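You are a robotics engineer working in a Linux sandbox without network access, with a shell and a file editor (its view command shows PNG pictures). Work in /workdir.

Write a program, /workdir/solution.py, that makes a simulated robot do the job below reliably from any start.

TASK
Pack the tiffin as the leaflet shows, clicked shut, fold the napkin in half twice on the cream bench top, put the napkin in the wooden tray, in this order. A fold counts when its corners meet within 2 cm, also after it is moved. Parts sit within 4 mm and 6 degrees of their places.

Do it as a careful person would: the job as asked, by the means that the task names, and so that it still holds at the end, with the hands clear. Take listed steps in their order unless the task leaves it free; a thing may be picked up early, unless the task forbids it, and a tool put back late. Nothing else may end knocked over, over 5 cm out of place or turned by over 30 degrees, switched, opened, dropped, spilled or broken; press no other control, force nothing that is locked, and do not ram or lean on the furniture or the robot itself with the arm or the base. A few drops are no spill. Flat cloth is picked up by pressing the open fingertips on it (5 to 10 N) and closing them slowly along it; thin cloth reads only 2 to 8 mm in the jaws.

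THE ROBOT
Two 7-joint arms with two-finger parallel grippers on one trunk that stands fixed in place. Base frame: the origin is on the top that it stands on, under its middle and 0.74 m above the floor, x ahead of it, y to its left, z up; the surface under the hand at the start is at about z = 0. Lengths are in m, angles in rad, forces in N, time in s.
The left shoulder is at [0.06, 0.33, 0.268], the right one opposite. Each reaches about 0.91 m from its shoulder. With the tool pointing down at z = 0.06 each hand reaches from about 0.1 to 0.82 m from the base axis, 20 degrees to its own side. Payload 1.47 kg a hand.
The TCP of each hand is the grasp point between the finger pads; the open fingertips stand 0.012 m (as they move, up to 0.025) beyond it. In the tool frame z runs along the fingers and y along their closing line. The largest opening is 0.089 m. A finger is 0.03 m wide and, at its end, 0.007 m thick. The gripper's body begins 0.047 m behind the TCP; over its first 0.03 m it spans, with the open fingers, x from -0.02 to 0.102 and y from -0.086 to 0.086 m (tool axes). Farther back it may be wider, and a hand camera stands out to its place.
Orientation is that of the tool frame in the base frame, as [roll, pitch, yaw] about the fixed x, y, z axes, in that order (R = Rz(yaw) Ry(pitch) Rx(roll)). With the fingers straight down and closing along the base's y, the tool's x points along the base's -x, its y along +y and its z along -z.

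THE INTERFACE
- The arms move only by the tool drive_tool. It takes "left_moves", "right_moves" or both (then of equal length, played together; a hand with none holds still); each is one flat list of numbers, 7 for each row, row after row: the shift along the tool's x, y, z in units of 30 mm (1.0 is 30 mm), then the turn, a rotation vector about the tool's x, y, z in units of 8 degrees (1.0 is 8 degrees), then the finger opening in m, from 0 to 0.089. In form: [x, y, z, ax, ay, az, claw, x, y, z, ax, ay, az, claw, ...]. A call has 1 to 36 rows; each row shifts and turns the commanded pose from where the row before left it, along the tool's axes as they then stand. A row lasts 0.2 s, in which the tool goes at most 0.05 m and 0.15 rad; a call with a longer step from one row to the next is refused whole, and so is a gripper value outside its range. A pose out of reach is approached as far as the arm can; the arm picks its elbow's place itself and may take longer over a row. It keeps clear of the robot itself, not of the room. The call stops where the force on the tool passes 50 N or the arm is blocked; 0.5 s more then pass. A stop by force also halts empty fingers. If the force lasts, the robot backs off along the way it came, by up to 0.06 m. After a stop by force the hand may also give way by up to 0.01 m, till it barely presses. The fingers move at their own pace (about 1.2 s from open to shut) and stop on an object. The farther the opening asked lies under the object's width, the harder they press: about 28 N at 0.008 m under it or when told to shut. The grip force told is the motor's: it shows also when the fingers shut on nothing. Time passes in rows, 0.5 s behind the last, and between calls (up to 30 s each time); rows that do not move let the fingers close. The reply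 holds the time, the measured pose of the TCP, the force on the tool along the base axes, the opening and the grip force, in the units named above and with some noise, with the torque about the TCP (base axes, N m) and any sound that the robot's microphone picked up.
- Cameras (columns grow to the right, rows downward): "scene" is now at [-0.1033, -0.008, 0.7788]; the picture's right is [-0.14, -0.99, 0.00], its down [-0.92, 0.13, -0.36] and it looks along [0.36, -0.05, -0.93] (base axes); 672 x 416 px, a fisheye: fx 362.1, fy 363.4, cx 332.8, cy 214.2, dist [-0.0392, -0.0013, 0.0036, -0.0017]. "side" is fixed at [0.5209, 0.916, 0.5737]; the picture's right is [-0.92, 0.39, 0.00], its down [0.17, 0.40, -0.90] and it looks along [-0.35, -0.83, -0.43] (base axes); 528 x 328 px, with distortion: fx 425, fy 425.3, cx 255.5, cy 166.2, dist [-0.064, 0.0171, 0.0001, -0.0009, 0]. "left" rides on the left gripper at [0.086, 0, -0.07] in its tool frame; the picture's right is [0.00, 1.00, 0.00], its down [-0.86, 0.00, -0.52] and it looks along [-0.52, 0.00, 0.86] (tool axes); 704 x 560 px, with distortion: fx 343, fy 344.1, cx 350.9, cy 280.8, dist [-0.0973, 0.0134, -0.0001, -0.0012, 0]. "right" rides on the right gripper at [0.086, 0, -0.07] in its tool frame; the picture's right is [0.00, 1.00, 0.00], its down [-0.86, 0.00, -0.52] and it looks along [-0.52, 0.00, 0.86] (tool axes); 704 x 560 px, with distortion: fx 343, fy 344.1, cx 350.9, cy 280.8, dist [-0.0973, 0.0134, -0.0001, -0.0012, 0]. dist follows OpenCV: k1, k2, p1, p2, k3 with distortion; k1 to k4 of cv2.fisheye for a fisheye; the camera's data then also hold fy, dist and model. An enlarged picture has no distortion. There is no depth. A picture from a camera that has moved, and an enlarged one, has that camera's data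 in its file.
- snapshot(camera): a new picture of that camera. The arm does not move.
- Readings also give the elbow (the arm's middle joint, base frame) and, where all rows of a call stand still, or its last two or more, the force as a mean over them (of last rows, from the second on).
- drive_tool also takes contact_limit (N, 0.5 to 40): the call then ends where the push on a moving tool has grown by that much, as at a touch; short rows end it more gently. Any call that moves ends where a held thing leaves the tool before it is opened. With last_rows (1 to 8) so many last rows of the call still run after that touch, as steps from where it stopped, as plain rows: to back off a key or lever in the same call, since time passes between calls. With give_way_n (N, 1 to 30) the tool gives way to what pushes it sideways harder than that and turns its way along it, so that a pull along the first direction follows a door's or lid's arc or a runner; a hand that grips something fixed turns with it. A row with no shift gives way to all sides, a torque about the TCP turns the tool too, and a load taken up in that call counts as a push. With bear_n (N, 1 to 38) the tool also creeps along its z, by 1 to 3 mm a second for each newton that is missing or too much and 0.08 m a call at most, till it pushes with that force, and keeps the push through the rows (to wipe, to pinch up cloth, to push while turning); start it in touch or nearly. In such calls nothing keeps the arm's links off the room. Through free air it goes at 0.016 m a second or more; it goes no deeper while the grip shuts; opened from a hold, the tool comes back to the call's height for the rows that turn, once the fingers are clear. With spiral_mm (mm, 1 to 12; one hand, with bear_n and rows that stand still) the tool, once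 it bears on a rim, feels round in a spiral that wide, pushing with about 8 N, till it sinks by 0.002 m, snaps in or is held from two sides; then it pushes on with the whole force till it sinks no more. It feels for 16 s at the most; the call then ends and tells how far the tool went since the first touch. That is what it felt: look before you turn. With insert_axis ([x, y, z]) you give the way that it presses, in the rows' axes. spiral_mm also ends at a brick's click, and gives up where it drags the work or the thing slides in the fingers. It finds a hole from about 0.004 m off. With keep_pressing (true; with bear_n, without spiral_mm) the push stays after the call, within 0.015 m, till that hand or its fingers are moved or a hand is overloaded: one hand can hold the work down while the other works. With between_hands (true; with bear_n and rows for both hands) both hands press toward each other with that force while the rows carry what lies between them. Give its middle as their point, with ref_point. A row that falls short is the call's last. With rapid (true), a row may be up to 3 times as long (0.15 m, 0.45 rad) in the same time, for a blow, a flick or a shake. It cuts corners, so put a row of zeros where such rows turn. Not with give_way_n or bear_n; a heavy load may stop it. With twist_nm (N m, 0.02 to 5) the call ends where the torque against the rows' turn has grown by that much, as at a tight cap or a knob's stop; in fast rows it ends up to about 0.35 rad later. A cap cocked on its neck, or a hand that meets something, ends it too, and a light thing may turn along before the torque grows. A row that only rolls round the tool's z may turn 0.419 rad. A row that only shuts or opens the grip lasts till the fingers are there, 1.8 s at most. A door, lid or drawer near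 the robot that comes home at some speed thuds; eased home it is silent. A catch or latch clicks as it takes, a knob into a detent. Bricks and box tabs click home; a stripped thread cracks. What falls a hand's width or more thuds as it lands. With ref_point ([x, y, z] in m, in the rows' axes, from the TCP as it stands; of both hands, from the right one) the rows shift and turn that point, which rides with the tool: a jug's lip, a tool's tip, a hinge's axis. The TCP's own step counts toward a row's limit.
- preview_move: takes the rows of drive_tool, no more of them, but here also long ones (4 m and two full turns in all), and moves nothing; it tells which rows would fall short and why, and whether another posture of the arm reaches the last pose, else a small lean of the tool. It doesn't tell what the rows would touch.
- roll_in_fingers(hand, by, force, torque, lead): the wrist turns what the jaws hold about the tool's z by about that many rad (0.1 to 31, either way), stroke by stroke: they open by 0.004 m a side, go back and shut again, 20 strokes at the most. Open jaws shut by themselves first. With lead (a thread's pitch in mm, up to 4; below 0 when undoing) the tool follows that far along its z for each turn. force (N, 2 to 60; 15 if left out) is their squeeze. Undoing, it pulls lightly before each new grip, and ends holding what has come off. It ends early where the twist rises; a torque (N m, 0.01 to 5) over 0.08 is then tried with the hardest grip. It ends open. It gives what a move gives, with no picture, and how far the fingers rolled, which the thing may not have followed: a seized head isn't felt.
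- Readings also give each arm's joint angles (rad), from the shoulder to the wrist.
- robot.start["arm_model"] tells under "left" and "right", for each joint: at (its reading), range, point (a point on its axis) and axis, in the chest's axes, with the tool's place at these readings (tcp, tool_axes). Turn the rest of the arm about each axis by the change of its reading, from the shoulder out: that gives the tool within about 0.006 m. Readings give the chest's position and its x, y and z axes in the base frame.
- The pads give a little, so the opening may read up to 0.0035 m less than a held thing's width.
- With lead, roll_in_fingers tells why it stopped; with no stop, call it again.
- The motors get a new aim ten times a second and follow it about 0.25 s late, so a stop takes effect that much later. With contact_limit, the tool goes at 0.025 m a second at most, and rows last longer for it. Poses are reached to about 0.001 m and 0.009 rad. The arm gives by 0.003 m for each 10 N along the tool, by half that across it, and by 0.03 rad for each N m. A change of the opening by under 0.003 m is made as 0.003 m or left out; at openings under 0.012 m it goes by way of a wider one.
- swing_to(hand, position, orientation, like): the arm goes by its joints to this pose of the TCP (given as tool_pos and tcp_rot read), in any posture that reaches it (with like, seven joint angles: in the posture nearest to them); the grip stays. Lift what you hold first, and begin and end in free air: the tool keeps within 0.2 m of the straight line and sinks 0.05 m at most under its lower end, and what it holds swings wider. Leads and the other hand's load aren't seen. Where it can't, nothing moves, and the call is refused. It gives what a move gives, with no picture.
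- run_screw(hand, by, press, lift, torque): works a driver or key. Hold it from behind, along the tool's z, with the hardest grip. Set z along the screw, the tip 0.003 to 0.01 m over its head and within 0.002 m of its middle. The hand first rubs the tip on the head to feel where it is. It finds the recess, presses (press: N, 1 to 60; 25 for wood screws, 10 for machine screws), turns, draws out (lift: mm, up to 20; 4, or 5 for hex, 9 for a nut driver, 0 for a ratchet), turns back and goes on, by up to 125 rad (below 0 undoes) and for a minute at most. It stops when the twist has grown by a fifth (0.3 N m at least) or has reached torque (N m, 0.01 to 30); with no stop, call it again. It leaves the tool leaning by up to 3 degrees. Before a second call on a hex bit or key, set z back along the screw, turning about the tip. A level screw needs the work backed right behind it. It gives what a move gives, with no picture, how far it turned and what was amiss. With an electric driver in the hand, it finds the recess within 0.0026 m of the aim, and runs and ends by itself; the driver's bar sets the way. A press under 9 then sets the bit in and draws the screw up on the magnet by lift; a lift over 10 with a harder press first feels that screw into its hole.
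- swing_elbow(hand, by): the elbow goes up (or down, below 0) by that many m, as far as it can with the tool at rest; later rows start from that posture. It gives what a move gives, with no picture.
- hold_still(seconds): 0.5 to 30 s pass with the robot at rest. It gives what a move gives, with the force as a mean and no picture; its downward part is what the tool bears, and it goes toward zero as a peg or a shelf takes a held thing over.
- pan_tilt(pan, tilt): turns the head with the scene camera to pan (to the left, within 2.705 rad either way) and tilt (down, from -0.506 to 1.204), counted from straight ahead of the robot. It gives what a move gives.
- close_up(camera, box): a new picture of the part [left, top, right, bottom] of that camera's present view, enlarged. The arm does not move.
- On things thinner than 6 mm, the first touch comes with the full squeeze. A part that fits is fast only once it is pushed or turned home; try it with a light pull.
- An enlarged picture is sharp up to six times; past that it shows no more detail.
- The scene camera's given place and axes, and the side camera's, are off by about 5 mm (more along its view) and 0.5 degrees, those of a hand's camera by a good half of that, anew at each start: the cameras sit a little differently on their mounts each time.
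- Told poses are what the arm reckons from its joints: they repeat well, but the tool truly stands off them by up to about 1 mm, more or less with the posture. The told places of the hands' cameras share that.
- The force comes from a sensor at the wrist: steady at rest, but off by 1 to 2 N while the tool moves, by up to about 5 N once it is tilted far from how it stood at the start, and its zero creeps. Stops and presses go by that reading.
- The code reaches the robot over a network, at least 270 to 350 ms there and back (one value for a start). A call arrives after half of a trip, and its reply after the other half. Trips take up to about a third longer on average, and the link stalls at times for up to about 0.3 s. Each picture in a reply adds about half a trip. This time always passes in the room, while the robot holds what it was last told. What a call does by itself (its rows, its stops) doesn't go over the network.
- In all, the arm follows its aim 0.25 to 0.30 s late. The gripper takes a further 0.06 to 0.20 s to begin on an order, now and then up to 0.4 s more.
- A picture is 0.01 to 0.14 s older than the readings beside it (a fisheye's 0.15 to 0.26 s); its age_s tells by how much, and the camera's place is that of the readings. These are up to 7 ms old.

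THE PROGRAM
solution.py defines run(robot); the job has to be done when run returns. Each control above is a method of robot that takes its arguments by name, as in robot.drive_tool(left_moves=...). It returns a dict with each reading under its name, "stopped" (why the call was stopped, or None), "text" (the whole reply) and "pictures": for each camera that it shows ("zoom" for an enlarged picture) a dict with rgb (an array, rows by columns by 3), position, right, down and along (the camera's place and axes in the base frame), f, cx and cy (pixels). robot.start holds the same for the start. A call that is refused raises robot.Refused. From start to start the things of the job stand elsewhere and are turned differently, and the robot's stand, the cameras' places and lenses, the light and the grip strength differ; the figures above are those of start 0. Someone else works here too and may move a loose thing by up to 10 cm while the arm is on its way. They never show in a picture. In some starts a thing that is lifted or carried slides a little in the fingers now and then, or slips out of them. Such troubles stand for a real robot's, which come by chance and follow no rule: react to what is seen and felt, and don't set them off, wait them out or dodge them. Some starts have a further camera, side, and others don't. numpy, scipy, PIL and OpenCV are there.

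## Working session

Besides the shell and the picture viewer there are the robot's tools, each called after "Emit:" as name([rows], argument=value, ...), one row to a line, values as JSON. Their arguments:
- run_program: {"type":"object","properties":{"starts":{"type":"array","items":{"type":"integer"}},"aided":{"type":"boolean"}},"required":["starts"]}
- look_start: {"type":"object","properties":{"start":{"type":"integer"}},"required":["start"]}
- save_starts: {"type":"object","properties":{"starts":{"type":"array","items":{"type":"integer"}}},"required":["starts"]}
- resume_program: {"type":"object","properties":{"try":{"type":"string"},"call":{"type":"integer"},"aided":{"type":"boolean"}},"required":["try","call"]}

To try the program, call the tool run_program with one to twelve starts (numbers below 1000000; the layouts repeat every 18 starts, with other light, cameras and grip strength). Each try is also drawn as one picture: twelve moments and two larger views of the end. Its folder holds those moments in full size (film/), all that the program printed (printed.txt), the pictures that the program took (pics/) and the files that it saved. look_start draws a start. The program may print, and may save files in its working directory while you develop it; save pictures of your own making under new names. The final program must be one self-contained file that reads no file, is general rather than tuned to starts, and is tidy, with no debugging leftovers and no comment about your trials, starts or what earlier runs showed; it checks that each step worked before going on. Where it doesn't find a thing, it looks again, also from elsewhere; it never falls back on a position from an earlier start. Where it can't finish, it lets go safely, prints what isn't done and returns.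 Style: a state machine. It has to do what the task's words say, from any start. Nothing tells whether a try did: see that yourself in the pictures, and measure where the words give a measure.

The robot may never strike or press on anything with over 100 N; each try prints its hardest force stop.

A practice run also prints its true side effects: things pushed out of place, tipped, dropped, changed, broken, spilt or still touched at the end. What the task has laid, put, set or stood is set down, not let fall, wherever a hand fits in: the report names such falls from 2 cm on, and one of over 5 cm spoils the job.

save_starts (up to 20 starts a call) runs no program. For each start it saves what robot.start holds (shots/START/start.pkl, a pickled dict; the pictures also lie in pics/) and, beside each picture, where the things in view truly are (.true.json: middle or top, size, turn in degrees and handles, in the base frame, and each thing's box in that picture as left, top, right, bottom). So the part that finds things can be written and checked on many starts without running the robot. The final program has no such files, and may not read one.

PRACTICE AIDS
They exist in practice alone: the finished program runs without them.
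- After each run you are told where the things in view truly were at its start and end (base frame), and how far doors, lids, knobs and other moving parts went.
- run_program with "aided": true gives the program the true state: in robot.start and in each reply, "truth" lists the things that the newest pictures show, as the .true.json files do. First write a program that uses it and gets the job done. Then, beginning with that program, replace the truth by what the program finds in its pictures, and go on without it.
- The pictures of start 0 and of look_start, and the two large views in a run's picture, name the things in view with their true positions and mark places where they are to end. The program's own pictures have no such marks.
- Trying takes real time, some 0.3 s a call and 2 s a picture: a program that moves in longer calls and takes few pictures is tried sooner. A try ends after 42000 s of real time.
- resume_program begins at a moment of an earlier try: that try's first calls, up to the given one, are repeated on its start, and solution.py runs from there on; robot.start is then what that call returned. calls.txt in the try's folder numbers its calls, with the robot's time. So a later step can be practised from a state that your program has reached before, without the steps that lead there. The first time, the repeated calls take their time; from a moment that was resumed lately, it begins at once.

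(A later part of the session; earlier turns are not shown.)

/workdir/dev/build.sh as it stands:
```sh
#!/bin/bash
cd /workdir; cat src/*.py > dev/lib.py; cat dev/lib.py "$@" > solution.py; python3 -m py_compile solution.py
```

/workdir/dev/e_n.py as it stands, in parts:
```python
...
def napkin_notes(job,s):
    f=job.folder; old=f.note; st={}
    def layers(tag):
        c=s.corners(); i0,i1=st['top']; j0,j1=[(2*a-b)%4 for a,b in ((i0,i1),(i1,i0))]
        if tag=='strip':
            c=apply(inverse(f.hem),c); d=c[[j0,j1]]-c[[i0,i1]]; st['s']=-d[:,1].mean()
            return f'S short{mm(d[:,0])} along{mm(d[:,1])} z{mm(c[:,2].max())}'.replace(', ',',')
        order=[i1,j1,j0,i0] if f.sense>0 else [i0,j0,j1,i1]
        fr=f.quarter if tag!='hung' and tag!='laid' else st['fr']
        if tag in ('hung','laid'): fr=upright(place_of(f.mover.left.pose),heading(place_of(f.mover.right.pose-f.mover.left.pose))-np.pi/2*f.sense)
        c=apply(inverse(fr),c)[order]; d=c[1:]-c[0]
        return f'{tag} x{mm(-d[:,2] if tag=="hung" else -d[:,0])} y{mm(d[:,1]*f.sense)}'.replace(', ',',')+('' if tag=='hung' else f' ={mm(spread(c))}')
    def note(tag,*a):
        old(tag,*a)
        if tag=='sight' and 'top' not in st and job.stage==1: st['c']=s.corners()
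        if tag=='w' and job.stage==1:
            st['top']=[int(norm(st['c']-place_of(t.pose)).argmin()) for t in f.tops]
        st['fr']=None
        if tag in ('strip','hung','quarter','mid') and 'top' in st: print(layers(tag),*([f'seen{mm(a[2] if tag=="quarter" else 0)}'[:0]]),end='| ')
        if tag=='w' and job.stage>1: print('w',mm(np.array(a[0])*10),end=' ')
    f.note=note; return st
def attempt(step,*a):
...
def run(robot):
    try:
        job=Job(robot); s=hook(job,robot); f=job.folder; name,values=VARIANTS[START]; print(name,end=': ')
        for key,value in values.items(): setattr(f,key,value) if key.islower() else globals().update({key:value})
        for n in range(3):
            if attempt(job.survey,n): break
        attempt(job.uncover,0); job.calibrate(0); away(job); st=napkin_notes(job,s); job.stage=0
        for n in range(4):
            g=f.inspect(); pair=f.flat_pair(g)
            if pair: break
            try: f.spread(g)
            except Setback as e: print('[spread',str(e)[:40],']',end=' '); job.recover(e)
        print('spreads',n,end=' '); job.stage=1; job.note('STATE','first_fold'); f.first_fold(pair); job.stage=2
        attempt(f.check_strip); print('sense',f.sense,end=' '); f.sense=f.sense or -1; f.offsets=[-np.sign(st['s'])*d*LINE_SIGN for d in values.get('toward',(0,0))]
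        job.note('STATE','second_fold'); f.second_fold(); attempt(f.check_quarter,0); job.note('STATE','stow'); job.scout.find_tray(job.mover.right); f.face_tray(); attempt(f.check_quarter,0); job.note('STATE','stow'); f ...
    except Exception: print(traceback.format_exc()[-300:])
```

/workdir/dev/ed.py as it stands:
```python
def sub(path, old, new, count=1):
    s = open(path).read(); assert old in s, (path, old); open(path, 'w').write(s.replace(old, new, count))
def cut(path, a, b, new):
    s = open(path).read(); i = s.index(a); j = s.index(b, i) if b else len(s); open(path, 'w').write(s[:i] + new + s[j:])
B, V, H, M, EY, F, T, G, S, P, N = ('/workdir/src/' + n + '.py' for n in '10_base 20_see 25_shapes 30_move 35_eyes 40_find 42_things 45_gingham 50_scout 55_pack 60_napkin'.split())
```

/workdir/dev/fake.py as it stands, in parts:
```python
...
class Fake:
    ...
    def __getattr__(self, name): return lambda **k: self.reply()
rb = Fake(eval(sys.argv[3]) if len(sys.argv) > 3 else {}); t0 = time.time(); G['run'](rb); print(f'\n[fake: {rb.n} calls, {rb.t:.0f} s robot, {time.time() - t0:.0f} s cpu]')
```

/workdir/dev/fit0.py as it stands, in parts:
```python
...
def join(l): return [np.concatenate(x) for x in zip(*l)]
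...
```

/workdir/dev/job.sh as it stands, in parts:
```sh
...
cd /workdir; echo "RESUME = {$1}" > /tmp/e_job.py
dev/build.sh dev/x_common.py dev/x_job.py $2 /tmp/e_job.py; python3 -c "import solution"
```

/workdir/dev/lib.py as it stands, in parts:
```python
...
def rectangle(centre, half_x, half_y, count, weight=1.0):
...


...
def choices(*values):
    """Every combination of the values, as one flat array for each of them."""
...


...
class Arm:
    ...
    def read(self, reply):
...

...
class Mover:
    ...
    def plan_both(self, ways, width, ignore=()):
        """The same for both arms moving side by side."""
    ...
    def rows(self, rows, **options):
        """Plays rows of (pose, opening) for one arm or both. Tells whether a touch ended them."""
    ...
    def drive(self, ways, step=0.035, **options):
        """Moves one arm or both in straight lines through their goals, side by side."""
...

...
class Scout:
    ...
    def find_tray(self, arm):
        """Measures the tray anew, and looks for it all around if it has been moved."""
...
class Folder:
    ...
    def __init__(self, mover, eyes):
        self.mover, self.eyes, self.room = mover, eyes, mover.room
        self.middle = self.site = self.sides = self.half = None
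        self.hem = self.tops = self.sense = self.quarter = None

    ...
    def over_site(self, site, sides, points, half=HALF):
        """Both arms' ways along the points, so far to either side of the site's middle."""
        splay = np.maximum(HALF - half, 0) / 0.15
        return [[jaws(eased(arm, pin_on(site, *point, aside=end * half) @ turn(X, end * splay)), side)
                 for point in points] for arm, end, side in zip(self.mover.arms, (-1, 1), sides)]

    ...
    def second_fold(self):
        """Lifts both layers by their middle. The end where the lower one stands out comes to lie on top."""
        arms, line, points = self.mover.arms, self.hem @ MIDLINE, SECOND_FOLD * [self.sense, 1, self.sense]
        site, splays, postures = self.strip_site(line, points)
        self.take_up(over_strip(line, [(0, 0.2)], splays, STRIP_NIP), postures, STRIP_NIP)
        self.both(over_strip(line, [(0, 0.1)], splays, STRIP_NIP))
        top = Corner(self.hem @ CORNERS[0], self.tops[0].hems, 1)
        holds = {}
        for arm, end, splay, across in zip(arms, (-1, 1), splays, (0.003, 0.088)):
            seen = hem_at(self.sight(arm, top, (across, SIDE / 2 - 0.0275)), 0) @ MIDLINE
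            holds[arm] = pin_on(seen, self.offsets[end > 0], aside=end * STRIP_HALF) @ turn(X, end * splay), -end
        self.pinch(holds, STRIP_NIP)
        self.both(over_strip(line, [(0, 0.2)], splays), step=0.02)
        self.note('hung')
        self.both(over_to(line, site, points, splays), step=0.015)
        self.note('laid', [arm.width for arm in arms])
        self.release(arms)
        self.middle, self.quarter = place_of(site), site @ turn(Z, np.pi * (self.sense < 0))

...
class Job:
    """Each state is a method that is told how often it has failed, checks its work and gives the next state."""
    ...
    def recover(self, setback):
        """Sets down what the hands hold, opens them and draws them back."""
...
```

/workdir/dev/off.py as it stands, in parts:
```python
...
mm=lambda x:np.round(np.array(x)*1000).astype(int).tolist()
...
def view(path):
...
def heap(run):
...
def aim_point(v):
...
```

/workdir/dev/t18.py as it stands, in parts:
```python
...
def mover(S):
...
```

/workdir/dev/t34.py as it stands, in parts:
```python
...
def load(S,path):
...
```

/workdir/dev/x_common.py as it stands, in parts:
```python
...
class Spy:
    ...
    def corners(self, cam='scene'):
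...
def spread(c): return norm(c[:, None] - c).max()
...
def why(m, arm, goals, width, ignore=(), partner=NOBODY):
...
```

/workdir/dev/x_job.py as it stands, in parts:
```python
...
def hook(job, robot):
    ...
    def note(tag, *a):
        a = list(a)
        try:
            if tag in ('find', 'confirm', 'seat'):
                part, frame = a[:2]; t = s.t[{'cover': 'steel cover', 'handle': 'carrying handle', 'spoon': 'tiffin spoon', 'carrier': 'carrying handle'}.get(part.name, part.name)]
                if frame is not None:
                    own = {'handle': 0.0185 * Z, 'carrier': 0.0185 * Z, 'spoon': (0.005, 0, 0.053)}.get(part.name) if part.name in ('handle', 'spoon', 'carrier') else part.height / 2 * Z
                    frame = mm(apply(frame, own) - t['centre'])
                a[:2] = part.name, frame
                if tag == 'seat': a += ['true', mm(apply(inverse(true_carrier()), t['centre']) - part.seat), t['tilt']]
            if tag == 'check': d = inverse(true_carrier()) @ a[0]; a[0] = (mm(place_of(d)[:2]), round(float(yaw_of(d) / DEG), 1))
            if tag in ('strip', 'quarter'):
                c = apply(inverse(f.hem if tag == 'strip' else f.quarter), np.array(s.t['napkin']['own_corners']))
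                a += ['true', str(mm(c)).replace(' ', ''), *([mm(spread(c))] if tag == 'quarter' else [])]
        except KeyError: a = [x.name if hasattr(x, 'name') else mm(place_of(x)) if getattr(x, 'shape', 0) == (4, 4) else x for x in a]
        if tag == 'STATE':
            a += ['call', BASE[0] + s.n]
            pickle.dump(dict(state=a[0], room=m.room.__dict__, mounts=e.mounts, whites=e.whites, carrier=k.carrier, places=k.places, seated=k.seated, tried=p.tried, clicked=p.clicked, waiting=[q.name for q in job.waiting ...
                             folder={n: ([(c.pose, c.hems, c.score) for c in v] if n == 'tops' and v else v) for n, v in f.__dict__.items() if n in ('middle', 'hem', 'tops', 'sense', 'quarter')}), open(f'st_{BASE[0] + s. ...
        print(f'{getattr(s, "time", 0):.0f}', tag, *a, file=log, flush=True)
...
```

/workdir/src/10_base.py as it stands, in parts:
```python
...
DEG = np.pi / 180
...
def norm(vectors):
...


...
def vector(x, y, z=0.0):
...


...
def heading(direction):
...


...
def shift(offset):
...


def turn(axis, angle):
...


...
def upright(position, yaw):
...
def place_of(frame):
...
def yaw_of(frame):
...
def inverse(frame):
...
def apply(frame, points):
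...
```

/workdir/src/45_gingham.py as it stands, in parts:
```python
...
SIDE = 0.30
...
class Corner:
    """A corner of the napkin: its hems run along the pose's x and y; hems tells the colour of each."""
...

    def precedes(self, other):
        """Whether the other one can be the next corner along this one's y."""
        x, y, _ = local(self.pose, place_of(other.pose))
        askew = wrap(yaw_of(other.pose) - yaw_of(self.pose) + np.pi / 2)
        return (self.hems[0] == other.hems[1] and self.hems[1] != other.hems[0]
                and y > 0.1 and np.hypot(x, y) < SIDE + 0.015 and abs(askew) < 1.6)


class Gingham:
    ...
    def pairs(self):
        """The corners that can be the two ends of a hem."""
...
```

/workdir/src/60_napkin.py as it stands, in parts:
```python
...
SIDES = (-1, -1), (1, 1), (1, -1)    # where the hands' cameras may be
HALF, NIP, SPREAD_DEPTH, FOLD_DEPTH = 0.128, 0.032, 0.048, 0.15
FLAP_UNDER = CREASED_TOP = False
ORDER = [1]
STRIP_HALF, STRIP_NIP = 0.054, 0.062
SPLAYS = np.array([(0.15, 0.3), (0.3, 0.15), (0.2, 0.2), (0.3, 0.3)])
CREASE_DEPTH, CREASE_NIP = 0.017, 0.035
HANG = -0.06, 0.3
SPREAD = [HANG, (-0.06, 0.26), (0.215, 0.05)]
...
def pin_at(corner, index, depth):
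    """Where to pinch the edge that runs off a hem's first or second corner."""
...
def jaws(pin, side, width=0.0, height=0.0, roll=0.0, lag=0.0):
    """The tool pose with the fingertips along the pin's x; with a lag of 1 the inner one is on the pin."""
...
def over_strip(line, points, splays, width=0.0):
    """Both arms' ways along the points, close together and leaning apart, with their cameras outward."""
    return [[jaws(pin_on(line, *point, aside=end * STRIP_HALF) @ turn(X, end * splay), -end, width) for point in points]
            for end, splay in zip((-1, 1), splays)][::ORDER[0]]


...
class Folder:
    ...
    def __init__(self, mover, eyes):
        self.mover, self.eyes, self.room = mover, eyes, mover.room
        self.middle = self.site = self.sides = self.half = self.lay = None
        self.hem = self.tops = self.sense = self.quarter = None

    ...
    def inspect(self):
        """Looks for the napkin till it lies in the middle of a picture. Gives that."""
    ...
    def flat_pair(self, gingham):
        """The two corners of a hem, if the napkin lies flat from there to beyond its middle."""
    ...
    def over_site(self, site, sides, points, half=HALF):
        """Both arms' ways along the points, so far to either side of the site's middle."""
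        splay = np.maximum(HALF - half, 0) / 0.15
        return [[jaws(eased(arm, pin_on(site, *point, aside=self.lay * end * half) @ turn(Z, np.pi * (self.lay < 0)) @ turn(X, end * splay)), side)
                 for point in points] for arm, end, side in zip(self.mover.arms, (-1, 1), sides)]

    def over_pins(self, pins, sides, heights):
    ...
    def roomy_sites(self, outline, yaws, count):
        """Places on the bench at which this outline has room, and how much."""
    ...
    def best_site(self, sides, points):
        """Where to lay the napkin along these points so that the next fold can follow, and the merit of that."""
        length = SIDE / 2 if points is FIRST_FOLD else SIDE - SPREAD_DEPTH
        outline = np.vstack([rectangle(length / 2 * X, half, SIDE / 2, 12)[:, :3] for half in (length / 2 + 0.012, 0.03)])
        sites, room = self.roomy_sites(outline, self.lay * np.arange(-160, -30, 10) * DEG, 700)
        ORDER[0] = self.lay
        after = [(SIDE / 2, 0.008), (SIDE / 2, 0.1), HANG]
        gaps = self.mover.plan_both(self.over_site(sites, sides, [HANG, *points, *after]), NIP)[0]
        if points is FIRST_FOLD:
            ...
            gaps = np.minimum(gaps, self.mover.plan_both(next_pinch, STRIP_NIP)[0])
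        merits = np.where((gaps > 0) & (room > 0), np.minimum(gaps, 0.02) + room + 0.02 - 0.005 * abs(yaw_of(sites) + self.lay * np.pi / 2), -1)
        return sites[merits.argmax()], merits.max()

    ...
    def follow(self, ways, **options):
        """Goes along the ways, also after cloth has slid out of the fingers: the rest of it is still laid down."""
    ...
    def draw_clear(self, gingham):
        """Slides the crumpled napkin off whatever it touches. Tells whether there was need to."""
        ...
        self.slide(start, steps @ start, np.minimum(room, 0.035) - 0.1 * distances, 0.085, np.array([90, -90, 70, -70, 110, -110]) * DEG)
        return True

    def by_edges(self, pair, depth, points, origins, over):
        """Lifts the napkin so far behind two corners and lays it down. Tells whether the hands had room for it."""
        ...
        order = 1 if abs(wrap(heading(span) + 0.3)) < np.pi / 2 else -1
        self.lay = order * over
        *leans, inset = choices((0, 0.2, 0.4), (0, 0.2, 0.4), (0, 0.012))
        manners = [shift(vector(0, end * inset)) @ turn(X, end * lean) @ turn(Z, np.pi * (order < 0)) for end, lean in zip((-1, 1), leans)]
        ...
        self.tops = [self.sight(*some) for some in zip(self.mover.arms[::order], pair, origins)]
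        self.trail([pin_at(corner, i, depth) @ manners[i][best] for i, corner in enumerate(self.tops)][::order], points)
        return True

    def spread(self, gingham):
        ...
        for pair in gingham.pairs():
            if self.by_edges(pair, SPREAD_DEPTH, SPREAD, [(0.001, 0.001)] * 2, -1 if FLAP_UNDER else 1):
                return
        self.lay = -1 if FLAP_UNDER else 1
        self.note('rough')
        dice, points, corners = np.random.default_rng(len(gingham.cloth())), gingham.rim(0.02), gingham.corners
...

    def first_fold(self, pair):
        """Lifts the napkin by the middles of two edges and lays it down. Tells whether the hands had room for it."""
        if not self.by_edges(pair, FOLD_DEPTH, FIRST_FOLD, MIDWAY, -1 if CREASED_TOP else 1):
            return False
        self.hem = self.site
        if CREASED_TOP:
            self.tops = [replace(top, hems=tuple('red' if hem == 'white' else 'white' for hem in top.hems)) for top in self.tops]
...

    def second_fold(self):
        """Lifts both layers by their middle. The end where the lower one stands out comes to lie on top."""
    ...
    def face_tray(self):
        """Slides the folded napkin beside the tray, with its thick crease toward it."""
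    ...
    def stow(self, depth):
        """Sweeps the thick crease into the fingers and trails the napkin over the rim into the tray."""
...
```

```bash
cd /workdir && for d in runs/097_start*; do echo ${d#runs/097_} $(cut -c1-260 $d/printed.txt | head -2 | tr '\n' ' ' | sed 's/spreads [0-9]//'); done; grep -A14 "^LINE_SIGN" runs/097_start1/solution.py | cut -c1-260
```

```text
start1 A0 0 (0, 0) -1: S short[8,3] along[-3,-3] z3 | w [32, 37] hung x[7,6,-1] y[8,6,2] gap[-1,8,29] | w [32, 37] quarter x[3,-5,-13] y[5,6,0] =17 | w [53] mid x[14,8,-1] y[11,11,5] =18 | end x[16,12,4] y[10,8,3] =19 | quarter x[23,18,11] y[13,10,3] =26 |
start10 A1 0.5 (6, 6) -1: S short[2,15] along[-3,-6] z9 | [check_strip: the corners of the first fold do not meet] w [27, 31] hung x[15,37,22] y[14,48,17] gap[14,15,24] | w [27, 31] quarter x[13,31,12] y[26,37,7] =48 | [check_quarter: the corners of the seco
start12 A0 0 (9, 6) -1: [uncover: the carrier is no longer where it was] S short[6,6] along[-7,-5] z4 | w [32, 41] hung x[21,21,18] y[12,19,17] gap[-1,10,33] | w [27, 41] quarter x[17,14,9] y[11,20,15] =24 | w [95] mid x[17,14,8] y[12,21,16] =25 | end x[18,1
start15 A2 0.5 (-3, 0) -1: m, first + 35 NOTES.md __pycache__ dev pics runs shots solution.py src start0 v failures + np.array([0, 120, 240])) ~~~~~~~~~~~~~~~~~~~~^^^^^^^^^^^^^^^^^^^^^^^^^^^^^^^^^^^^^^^^^^^^^^^^^^^^^^
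start17 A1 0.8 (3, 0) -1: m, first + 35 NOTES.md __pycache__ dev pics runs shots solution.py src start0 v failures + np.array([0, 120, 240])) ~~~~~~~~~~~~~~~~~~~~^^^^^^^^^^^^^^^^^^^^^^^^^^^^^^^^^^^^^^^^^^^^^^^^^^^^^^
start2 A1 0.5 (0, 0) -1: S short[52,46] along[-6,-7] z3 | w [23, 36] hung x[23,16,-1] y[77,76,-8] gap[-4,4,9] | w [23, 36] quarter x[15,12,-15] y[84,75,-13] =102 | [check_quarter: the corners of the second fold do not meet] w [20] mid x[39,35,13] y[95,89,-1
start3 A2 0.8 (0, 0) -1: S short[63,21] along[-4,-3] z2 | ~~~~^^^^^^^^^^^^^^ File "solution.py", line 2201, in strip_site
start4 A1 0 (12.5, 12.5) -1: S short[2,3] along[-6,-4] z3 | w [32, 28] hung x[18,25,15] y[11,7,-11] gap[-4,10,25] | w [32, 28] quarter x[16,19,7] y[11,3,-8] =21 | [check_quarter: the corners of the second fold do not meet] w [21] mid x[18,22,12] y[14,6,-6]
start5 A2 0.5 (3, 0) -1: m, first + 35 NOTES.md __pycache__ dev pics runs shots solution.py src start0 v failures + np.array([0, 120, 240])) ~~~~~~~~~~~~~~~~~~~~^^^^^^^^^^^^^^^^^^^^^^^^^^^^^^^^^^^^^^^^^^^^^^^^^^^^^^
start6 A0 0.8 (3, 0) -1: [spread the fingers closed on no cloth ] S short[7,6] along[-5,-5] z14 | w [71, 28] hung x[10,-3,0] y[9,3,0] gap[1,9,36] | w [31, 28] quarter x[9,-10,-8] y[5,6,-4] =24 | w [28] mid x[16,5,1] y[-4,4,-6] =22 | end x[15,5,1] y[-8,-7,-2
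start7 A1 0 (15.5, 12.5) -1: S short[52,43] along[3,-3] z1 | w [27, 41] hung x[32,71,41] y[85,92,25] gap[8,29,9] | w [27, 41] quarter x[29,65,22] y[77,60,3] =89 | [check_quarter: the corners of the second fold do not meet] w [20] mid x[27,64,24] y[76,73,2]
start8 A2 0 (6, 6) -1: S short[27,36] along[0,-14] z3 | w [23, 43] hung x[6,29,2] y[26,57,-16] gap[0,15,24] | w [23, 39] quarter x[1,20,-15] y[18,61,-25] =92 | [check_quarter: the corners of the second fold do not meet] w [20] mid x[5,22,-11] y[22,68,-21] =
LINE_SIGN=-1
A0=[(0.02, 0.2), (-0.02, 0.15), (0.125, 0.03), (0.148, 0.008)]
A1=[(0.02, 0.2, 0), (-0.02, 0.16, -0.6), (0.0, 0.135, -0.6), (0.125, 0.03, -0.3), (0.148, 0.008, 0)]
A2=[(0.02, 0.2, 0), (-0.02, 0.16, -0.6), (0.0, 0.135, -0.6), (0.125, 0.03, -0.6), (0.148, 0.015, -0.6)]
B0=SECOND_FOLD
def B(r): return np.array([(-0.165, 0.2, 0), (-0.155, 0.165, -r), (-0.15, 0.14, -r), (-0.115, 0.122, -r), (-0.075, 0.1, -r), (-0.025, 0.06, -r), (0.01, 0.04, -r), (0.055, 0.03, -r)])
def V(a,b,t,want=-1): return (f'{a} {b} {t} {want}', dict(FIRST_FOLD=globals()[a], SECOND_FOLD=B(b) if b else B0, toward=np.array(t)/1000, want=want))
VARIANTS={1:V('A0',0,(0,0)),2:V('A1',.5,(0,0)),3:V('A2',.8,(0,0)),4:V('A1',0,(12.5,12.5)),5:V('A2',.5,(3,0)),6:V('A0',.8,(3,0)),
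          7:V('A1',0,(15.5,12.5)),8:V('A2',0,(6,6)),10:V('A1',.5,(6,6)),12:V('A0',0,(9,6)),15:V('A2',.5,(-3,0)),17:V('A1',.8,(3,0))}
```

```bash
cd /workdir && cat > /tmp/e.py <<'E'
from ed import *
E_='dev/e_n.py'
sub(E_, "st['top']=[int(norm(st['c']-place_of(t.pose)).argmin()) for t in f.tops]", "st['top']=[(int(norm(st['c']-place_of(t.pose)).argmin())+2*CREASED_TOP)%4 for t in f.tops]")
sub(E_, "heading(place_of(f.mover.right.pose-f.mover.left.pose))-np.pi/2*f.sense)", "heading(f.lay*place_of(f.mover.right.pose-f.mover.left.pose))-np.pi/2*f.sense)")
sub(E_, "    f.note=note; return st", '''    f.note=note; plain=f.pinch
    def pinch(holds,width,roll=0.0,lag=0.0):
        if job.stage!=2 or len(holds)<2 or not PROBE: return plain(holds,width,roll,lag)
        m=f.mover; i0,i1=st['top']; j0,j1=[(2*a-b)%4 for a,b in ((i0,i1),(i1,i0))]; get=lambda: apply(inverse(f.hem),s.corners())[[i0,j0,i1,j1]]; c0=get()
        def tell():
            d=(get()-c0)[:,1]*[1,1,-1,-1]; print(f'{min(a.width for a in holds)*1000:.0f}:',mm(d[0]+d[2]),mm(d[0]-d[1]),mm(d[2]-d[3]),end='; ')
        m.drive({arm:[jaws(*hold,width,height) for height in (0.03,0.007)] for arm,hold in holds.items()},step=0.018)
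        m.rows({arm:[(arm.aim,width)]*8 for arm in holds},bear_n=FORCE,keep_pressing=True)
        widths=np.linspace(width,0.012,int(width/STEP))[1:]; k=max(len(widths)//3,1)
        for part in (widths[:k],widths[k:],[0,0,0]):
            with suppress(Slipped): m.rows({arm:[(arm.aim,w) for w in part] for arm in holds},bear_n=FORCE,keep_pressing=True)
            tell()
        f.follow({arm:[jaws(*hold,0,0.008)]*3 for arm,hold in holds.items()}); tell(); f.note('w',[arm.width for arm in holds])
    f.pinch=pinch; return st
PROBE,FORCE,STEP=True,8,0.004''')
cut(E_, "        for n in range(4):\n            g=f.inspect()", "    except Exception", '''        g=f.inspect()
        if attempt(f.draw_clear,g): g=f.inspect(); print('cleared',len(g.pairs()),end=' ')
        for n in range(3):
            pair=f.flat_pair(g)
            if pair: break
            try: f.spread(g)
            except Setback as e: print('[spread',str(e)[:40],']',end=' '); job.recover(e)
            g=f.inspect()
        print('spreads',n,end=' '); job.stage=1; job.note('STATE','first_fold'); f.first_fold(pair); job.stage=2
        attempt(f.check_strip); print('sense',f.sense,end=' '); f.sense=WANT*(-1 if st['s']>0 else 1); f.offsets=[-f.sense*d for d in values.get('toward',(0,0))]
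        job.note('STATE','second_fold'); f.second_fold(); attempt(f.check_quarter,0); job.note('STATE','stow')
        if TRAY: job.scout.find_tray(job.mover.right); f.face_tray(); attempt(f.check_quarter,0); job.note('STATE','stow'); f.stow(CREASE_DEPTH); attempt(job.check_tray,0)
''')
sub(E_, "PROBE,FORCE,STEP=True,8,0.004", "PROBE,FORCE,STEP,WANT,TRAY=True,8,0.004,1,False")
sub(E_, "print(traceback.format_exc()[-300:])", "print(traceback.format_exc()[-200:].replace('^','').replace('~',''))")
sub('dev/x_job.py', "if n in ('middle', 'hem', 'tops', 'sense', 'quarter')", "if n in ('middle', 'hem', 'tops', 'sense', 'quarter', 'lay')")
E
PYTHONPATH=dev python3 /tmp/e.py
cat > dev/v1.py <<'E'
SV=dict(S0={},S1=dict(SPREAD_DEPTH=.06,FLAP_UNDER=True),S2=dict(SPREAD_DEPTH=.06,FLAP_UNDER=True,CREASED_TOP=True),S3=dict(SPREAD_DEPTH=.06,CREASED_TOP=True))
PV=dict(P0={},n40=dict(STRIP_NIP=.04),f14=dict(FORCE=14),f4=dict(FORCE=4),n85=dict(STRIP_NIP=.085),fast=dict(STEP=.012))
def V(*names): return ' '.join(names), {k:v for n in names for k,v in {**SV,**PV}[n].items()}
VARIANTS={2:V('S0','P0'),6:V('S0','n40'),5:V('S0','f14'),3:V('S1','f4'),7:V('S1','n85'),1:V('S1','fast'),
          4:V('S2','n40'),8:V('S2','P0'),17:V('S2','f4'),15:V('S3','f14'),0:V('S3','fast'),11:V('S3','n85')}
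E
dev/build.sh dev/x_common.py dev/x_job.py dev/e_n.py dev/v1.py; cat > dev/t62.py <<'E'
# offline: plan clear + spread on saved heap pictures with the kinematic stand-in
import sys,os,pickle; S,RUN=int(sys.argv[1]),sys.argv[2]; sys.argv=[sys.argv[0],str(S)]
src=open('/workdir/dev/fake.py').read(); exec(src[:src.index('rb = Fake')]); os.chdir('/workdir')
import off, time
globals().update(G); rb=Fake(); job=Job(rb); f=job.folder; name,values=VARIANTS[S]; G.update(values)
d=pickle.load(open(sorted(glob.glob(f'runs/{RUN}_start{S}/st_*.pkl'))[0],'rb')); job.mover.room.__dict__.update(d['room'])
f.note=job.mover.note=print; f.sight=lambda arm,c,o:c
v=off.view(off.heap(f'{RUN}_start{S}')); g=G['Gingham'](v,off.aim_point(v),0.27); print(name); t=time.time()
if not f.draw_clear(g):
    f.spread(g); print('spread done',f.lay)
    hem=f.site; pair=[G['Corner'](hem@c,('red','red'),1) for c in G['CORNERS']]; print(f.first_fold(pair),f.lay); f.sense=-1; f.second_fold()
print(time.time()-t)
E
for s in 1 3 17; do python3 dev/t62.py $s 103 2>&1 | tail -22 | cut -c1-160 | tr '\n' '|'; echo; done
```

```text
S1 fast|room 9 56 1|site [290, -208] 90 (-1, -1)|lean 0.0 0.2 0.0|w [0.002, 0.002]|hang True 0.1237|spread done -1|site [260, -208] 90 (-1, -1)|lean 0.0 0.0 0.0|w [0.002, 0.002]|hang True 0.143|True -1|site -1 [305, -28] 15 [0.2 0.2] 12 20|[fake: IK miss] right w [0.002, 0.002]|[fake: IK miss] right hung|laid [0.002, 0.002]|[fake: IK miss] right 49.059677839279175|
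S1 f4|room 1 47 0|slide left [-38, 14, 0] 0|3.2672858238220215|
S2 f4|room 0 45 1|rough|Traceback (most recent call last):|  File "/workdir/dev/t62.py", line 10, in <module>|    f.spread(g); print('spread done',f.lay)|    ~~~~~~~~^^^|  File "solution.py", line 2389, in spread|    raise Setback('the hands find no room to take the napkin')|Setback: the hands find no room to take the napkin|
```

```bash
cd /workdir && cat > dev/t63.py <<'E'
src=open('/workdir/dev/t62.py').read(); exec(src[:src.index('if not f.draw_clear')])
m=job.mover; print(mm(m.room.tray[:2,3]),mm(m.room.board[:2,3]),mm(m.room.leaflet[:2,3]),yaw_of(m.room.leaflet)/DEG,m.room.right)
for lay in (1,-1):
    f.lay=lay
    for sides in SIDES:
        site,merit=f.best_site(sides,G['SPREAD']); print(lay,sides,mm(site[:2,3]),round(yaw_of(site)/DEG),round(merit,3))
pair=g.pairs()[0]; *leans, inset = choices((0, 0.2, 0.4), (0, 0.2, 0.4), (0, 0.012))
manners = [shift(vector(0, end * inset)) @ turn(X, end * lean) for end, lean in zip((-1, 1), leans)]
pins = np.array([pin_at(c,i,G['SPREAD_DEPTH'])@manners[i] for i,c in enumerate(pair)]); print(mm(place_of(pins[:,0])),yaw_of(pins[:,0])/DEG)
for sides in SIDES:
    print(sides,mm(m.plan_both(f.over_pins(pins,sides,[0]),NIP+0.006)[0]))
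    for arm,w in zip(m.arms,f.over_pins(pins,sides,[0])): print('  ',why(m,arm,[w[0][0]],NIP+0.006),why(m,arm,[w[0][-1]],NIP+0.006))
E
python3 dev/t63.py 17 103
```

```text
S2 f4
[268, -188] [306, 517] [463, 63] -1.5098032317790504 -0.44
1 (-1, -1) [290, 227] -100 0.051
1 (1, 1) [290, 212] -90 0.038
1 (1, -1) [305, 212] -100 0.032
-1 (-1, -1) [275, 2] 90 -1.0
-1 (1, 1) [275, 2] 90 -1.0
-1 (1, -1) [275, 2] 90 -1.0
[[284, 153, 0], [399, 36, 0]] [85.333 22.667]
(-1, -1) [15, 4, 27, 28, 17, 21, 18, 2, 27, 28, 17, 21, 30, 12, 27, 30, 17, 21]
   ok ok
   ok ok
(1, 1) [-1000, -1000, 10, -1000, 19, 13, 19, 2, 27, 11, 19, 24, 26, 24, 26, 26, 19, 24]
   ok ok
   ok ok
(1, -1) [31, 14, 27, 32, 17, 21, 31, 31, 27, 32, 17, 21, 26, 26, 26, 26, 17, 21]
   ok ok
   ok ok
```

```bash
cd /workdir && cat > dev/t63.py <<'E'
src=open('/workdir/dev/t62.py').read(); exec(src[:src.index('if not f.draw_clear')])
m=job.mover; f.lay=-1
outline = np.vstack([rectangle(0.12 * X, half, SIDE / 2, 12)[:, :3] for half in (0.132, 0.03)])
sites, room = f.roomy_sites(outline, -np.arange(-160, -30, 10) * DEG, 700); print((room>0).sum(), room.max(), mm(sites[room>0,:2,3].min(0)), mm(sites[room>0,:2,3].max(0)))
for y in (0.0,0.05,0.1,0.15):
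  for sides in SIDES:
    site=upright((0.29,y),np.pi/2); pts=[HANG,*SPREAD,(0.15,0.008),(0.15,0.1),HANG]; ways=f.over_site(site,sides,pts)
    print(y,sides,mm(m.plan_both(ways,NIP)[0]),[why(m,a,w,NIP) for a,w in zip(m.arms,ways)], [mm(m.plan_both([[w[i]] for w in ways],NIP)[0])[0] for i in range(len(pts))])
E
python3 dev/t63.py 17 103
```

```text
S2 f4
477 0.02 [140, -58] [410, 167]Traceback (most recent call last):
  File "/workdir/dev/t63.py", line 8, in <module>
    print(y,sides,mm(m.plan_both(ways,NIP)[0]),[why(m,a,w,NIP) for a,w in zip(m.arms,ways)], [mm(m.plan_both([[w[i]] for w in ways],NIP)[0])[0] for i in range(len(pts))])
                     ~~~~~~~~~~~^^^^^^^^^^
  File "solution.py", line 778, in plan_both
    both, right[:, live] = self.trace(self.right, right_way[:, live], width, ignore,
                                                  ~~~~~~~~~^^^^^^^^^
IndexError: boolean index did not match indexed array along axis 1; size of axis is 4 but size of corresponding boolean axis is 1
```

```bash
cd /workdir && sed -i 's/site=upright((0.29,y),np.pi\/2); /site=upright((0.29,y),np.pi\/2)[None]; /; s/why(m,a,w,NIP)/why(m,a,[x[0] for x in w],NIP)/' dev/t63.py && python3 dev/t63.py 17 103
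```

```text
S2 f4
477 0.02 [140, -58] [410, 167]
0.0 (-1, -1) [-1000] ['ik@6/12 [ 1.  -1.5 -0.4  3.1 -0.5  1.4  1.1],ik@6/12 [ 0.7 -1.5  0.4  3.1  0.4  1.4  0.6],ik@6/12 [ 1.3 -1.6 -0.9  3.1 -0.9  1.5  1.4]', 'hand-6@7/12,hand-6@7/12,hand-6@7/12'] [13, 13, 15, -1000, -1000, 42, 13]
0.0 (1, 1) [-1000] ['ik@6/12 [ 1.  -1.5 -0.4  3.1 -0.5  1.4 -2.1],ik@6/12 [ 0.7 -1.5  0.4  3.1  0.4  1.4 -2.5],ik@6/12 [ 1.3 -1.6 -0.9  3.1 -0.9  1.5 -1.8]', 'ok'] [14, 14, 15, -1000, -1000, 59, 14]
0.0 (1, -1) [-1000] ['ik@6/12 [ 1.  -1.5 -0.4  3.1 -0.5  1.4 -2.1],ik@6/12 [ 0.7 -1.5  0.4  3.1  0.4  1.4 -2.5],ik@6/12 [ 1.3 -1.6 -0.9  3.1 -0.9  1.5 -1.8]', 'hand-6@7/12,hand-6@7/12,hand-6@7/12'] [13, 13, 15, -1000, -1000, 59, 13]
0.05 (-1, -1) [-1000] ['ik@5/12 [ 1.1 -1.2 -0.2  3.1 -0.2  1.2  1.1],ik@5/12 [ 0.7 -1.3  0.3  3.1  0.3  1.3  0.7],ik@5/12 [ 1.5 -1.4 -0.6  3.1 -0.6  1.4  1.4]', 'hand-5@7/12,hand-5@7/12,hand-5@7/12'] [17, 17, 18, -1000, -1000, -1000, 17]
0.05 (1, 1) [-1000] ['ik@5/12 [ 1.1 -1.2 -0.2  3.1 -0.2  1.2 -2.1],ik@5/12 [ 0.7 -1.3  0.3  3.1  0.3  1.3 -2.5],ik@5/12 [ 1.5 -1.4 -0.6  3.1 -0.6  1.4 -1.7]', 'ok'] [17, 17, 18, -1000, -1000, -1000, 17]
0.05 (1, -1) [-1000] ['ik@5/12 [ 1.1 -1.2 -0.2  3.1 -0.2  1.2 -2.1],ik@5/12 [ 0.7 -1.3  0.3  3.1  0.3  1.3 -2.5],ik@5/12 [ 1.5 -1.4 -0.6  3.1 -0.6  1.4 -1.7]', 'hand-5@7/12,hand-5@7/12,hand-5@7/12'] [17, 17, 18, -1000, -1000, -1000, 17]
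0.1 (-1, -1) [-1000] ['ik@5/12 [ 1.  -1.6 -0.4  3.1 -0.4  1.6  1. ],ik@5/12 [ 0.6 -1.6  0.1  3.1  0.1  1.5  0.6],ik@5/12 [ 1.3 -1.8 -0.7  3.1 -0.7  1.8  1.3]', 'hand-4@7/12,hand-4@7/12,hand-4@7/12'] [30, 30, 30, -1000, -1000, -1000, 30]
0.1 (1, 1) [-1000] ['ik@5/12 [ 1.  -1.6 -0.4  3.1 -0.4  1.6 -2.1],ik@5/12 [ 0.6 -1.6  0.1  3.1  0.1  1.5 -2.6],ik@5/12 [ 1.3 -1.8 -0.7  3.1 -0.7  1.8 -1.8]', 'ok'] [30, 30, 30, -1000, -1000, -1000, 30]
0.1 (1, -1) [-1000] ['ik@5/12 [ 1.  -1.6 -0.4  3.1 -0.4  1.6 -2.1],ik@5/12 [ 0.6 -1.6  0.1  3.1  0.1  1.5 -2.6],ik@5/12 [ 1.3 -1.8 -0.7  3.1 -0.7  1.8 -1.8]', 'hand-4@7/12,hand-4@7/12,hand-4@7/12'] [30, 30, 30, -1000, -1000, -1000, 30]
0.15 (-1, -1) [-1000] ['ik@5/12 [ 0.8 -1.9 -0.5  3.1 -0.5  1.9  0.8],ik@5/12 [ 0.4 -1.9 -0.1  3.1 -0.1  1.8  0.4],ik@5/12 [ 0.9 -1.9 -0.6  3.1 -0.6  1.9  0.9]', 'ok'] [44, 44, 44, -1000, -1000, -1000, 44]
0.15 (1, 1) [-1000] ['ik@5/12 [ 0.8 -1.9 -0.5  3.1 -0.5  1.9 -2.3],self-14@4/12,ik@5/12 [ 0.9 -1.9 -0.6  3.1 -0.6  1.9 -2.2]', 'ok'] [44, 44, 44, -1000, -1000, -1000, 44]
0.15 (1, -1) [-1000] ['ik@5/12 [ 0.8 -1.9 -0.5  3.1 -0.5  1.9 -2.3],self-14@4/12,ik@5/12 [ 0.9 -1.9 -0.6  3.1 -0.6  1.9 -2.2]', 'ok'] [44, 44, 44, -1000, -1000, -1000, 44]
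```

```bash
cd /workdir && cat > /tmp/e.py <<'E'
from ed import *
sub(N, "\nFLAP_UNDER = CREASED_TOP = False\nORDER = [1]", "")
sub(N, "splays)][::ORDER[0]]", "splays)]")
sub(N, " = self.half = self.lay = None", " = self.half = None")
sub(N, "aside=self.lay * end * half) @ turn(Z, np.pi * (self.lay < 0)) @ turn(X, end * splay)", "aside=end * half) @ turn(X, end * splay)")
sub(N, "self.lay * np.arange(-160, -30, 10) * DEG, 700)\n        ORDER[0] = self.lay\n", "np.arange(-160, -30, 10) * DEG, 700)\n")
sub(N, "self.lay * np.pi / 2", "np.pi / 2")
sub(N, "points, origins, over):", "points, origins):")
sub(N, "        self.lay = order * over\n", "")
sub(N, """for i, corner in enumerate(self.tops)][::order], points)
""", """for i, corner in enumerate(self.tops)][::order], points)
        self.tops = [top if order > 0 else top.opposite() for top in self.tops]
""")
sub(N, ", -1 if FLAP_UNDER else 1):", "):")
sub(N, "        self.lay = -1 if FLAP_UNDER else 1\n", "")
sub(N, ", -1 if CREASED_TOP else 1):", "):")
cut(N, "        if CREASED_TOP:", "        return True\n\n    def second_fold", "")
sub(N, "        ORDER[0] = self.lay\n        arms, line, points = self.mover.arms[::self.lay],", "        arms, line, points = self.mover.arms,")
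sub(G, "    def precedes(self, other):", """    def opposite(self):
        \"\"\"The corner across the napkin from this one.\"\"\"
        hems = tuple('red' if hem == 'white' else 'white' for hem in self.hems)
        return Corner(self.pose @ upright((SIDE, SIDE), np.pi), hems, 0)

    def precedes(self, other):""")
sub('dev/e_n.py', "+2*CREASED_TOP", "")
sub('dev/e_n.py', "f.lay*place_of", "place_of")
sub('dev/x_job.py', ", 'lay')", ")")
sub('dev/t62.py', "print('spread done',f.lay)", "print('spread done')")
sub('dev/t62.py', "print(f.first_fold(pair),f.lay)", "print(f.first_fold(pair))")
E
PYTHONPATH=dev python3 /tmp/e.py
cat > dev/v1.py <<'E'
SV=dict(d48={},d60=dict(SPREAD_DEPTH=.06),d37=dict(SPREAD_DEPTH=.0375))
PV=dict(P0={},n40=dict(STRIP_NIP=.04),f14=dict(FORCE=14),f4=dict(FORCE=4),n85=dict(STRIP_NIP=.085),fast=dict(STEP=.012))
def V(*names): return ' '.join(names), {k:v for n in names for k,v in {**SV,**PV}[n].items()}
VARIANTS={2:V('d48','P0'),6:V('d48','n40'),5:V('d60','f14'),3:V('d60','f4'),7:V('d48','n85'),1:V('d60','fast'),
          4:V('d60','n40'),8:V('d60','P0'),17:V('d48','f4'),15:V('d48','f14'),0:V('d60','fast'),11:V('d48','n85')}
E
dev/build.sh dev/x_common.py dev/x_job.py dev/e_n.py dev/v1.py;  for s in 1 17 5 15 2; do python3 dev/t62.py $s 103 2>&1 | tail -22 | cut -c1-160 | tr '\n' '|'; echo; done
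```

```text
d60 fast|room 9 56 1|site [275, 47] -90 (-1, -1)|lean 0.0 0.2 0.0|w [0.002, 0.002]|hang True 0.1237|spread done|site [260, -28] -90 (-1, -1)|lean 0.0 0.0 0.0|w [0.002, 0.002]|hang True 0.143|True|site -1 [290, -88] -180 [0.3  0.15] 16 20|w [0.002, 0.002]|hung|laid [0.002, 0.002]|30.331806898117065|
d48 f4|room 0 45 1|site [275, 227] -90 (-1, -1)|lean 0.0 0.0 0.0|w [0.002, 0.002]|hang True 0.1285|spread done|site [290, 167] -100 (-1, -1)|lean 0.0 0.0 0.012|w [0.002, 0.002]|hang True 0.143|True|site -1 [335, 137] -175 [0.2 0.2] 7 20|w [0.002, 0.002]|[fake: IK miss] right hung|laid [0.002, 0.002]|24.10341763496399|
d60 f14|room 16 52 1|site [305, 179] -90 (-1, -1)|lean 0.0 0.2 0.0|w [0.002, 0.002]|hang True 0.1215|spread done|site [320, 89] -90 (-1, -1)|lean 0.0 0.0 0.0|w [0.002, 0.002]|hang True 0.143|True|site -1 [395, 89] -180 [0.3  0.15] 16 20|w [0.002, 0.002]|hung|laid [0.002, 0.002]|27.40913152694702|
d48 f14|room -2 44 0|slide left [-42, 35, 0] 0|2.585517406463623|
d48 P0|room 3 47 0|slide left [-38, 14, 0] 0|2.3197860717773438|
```

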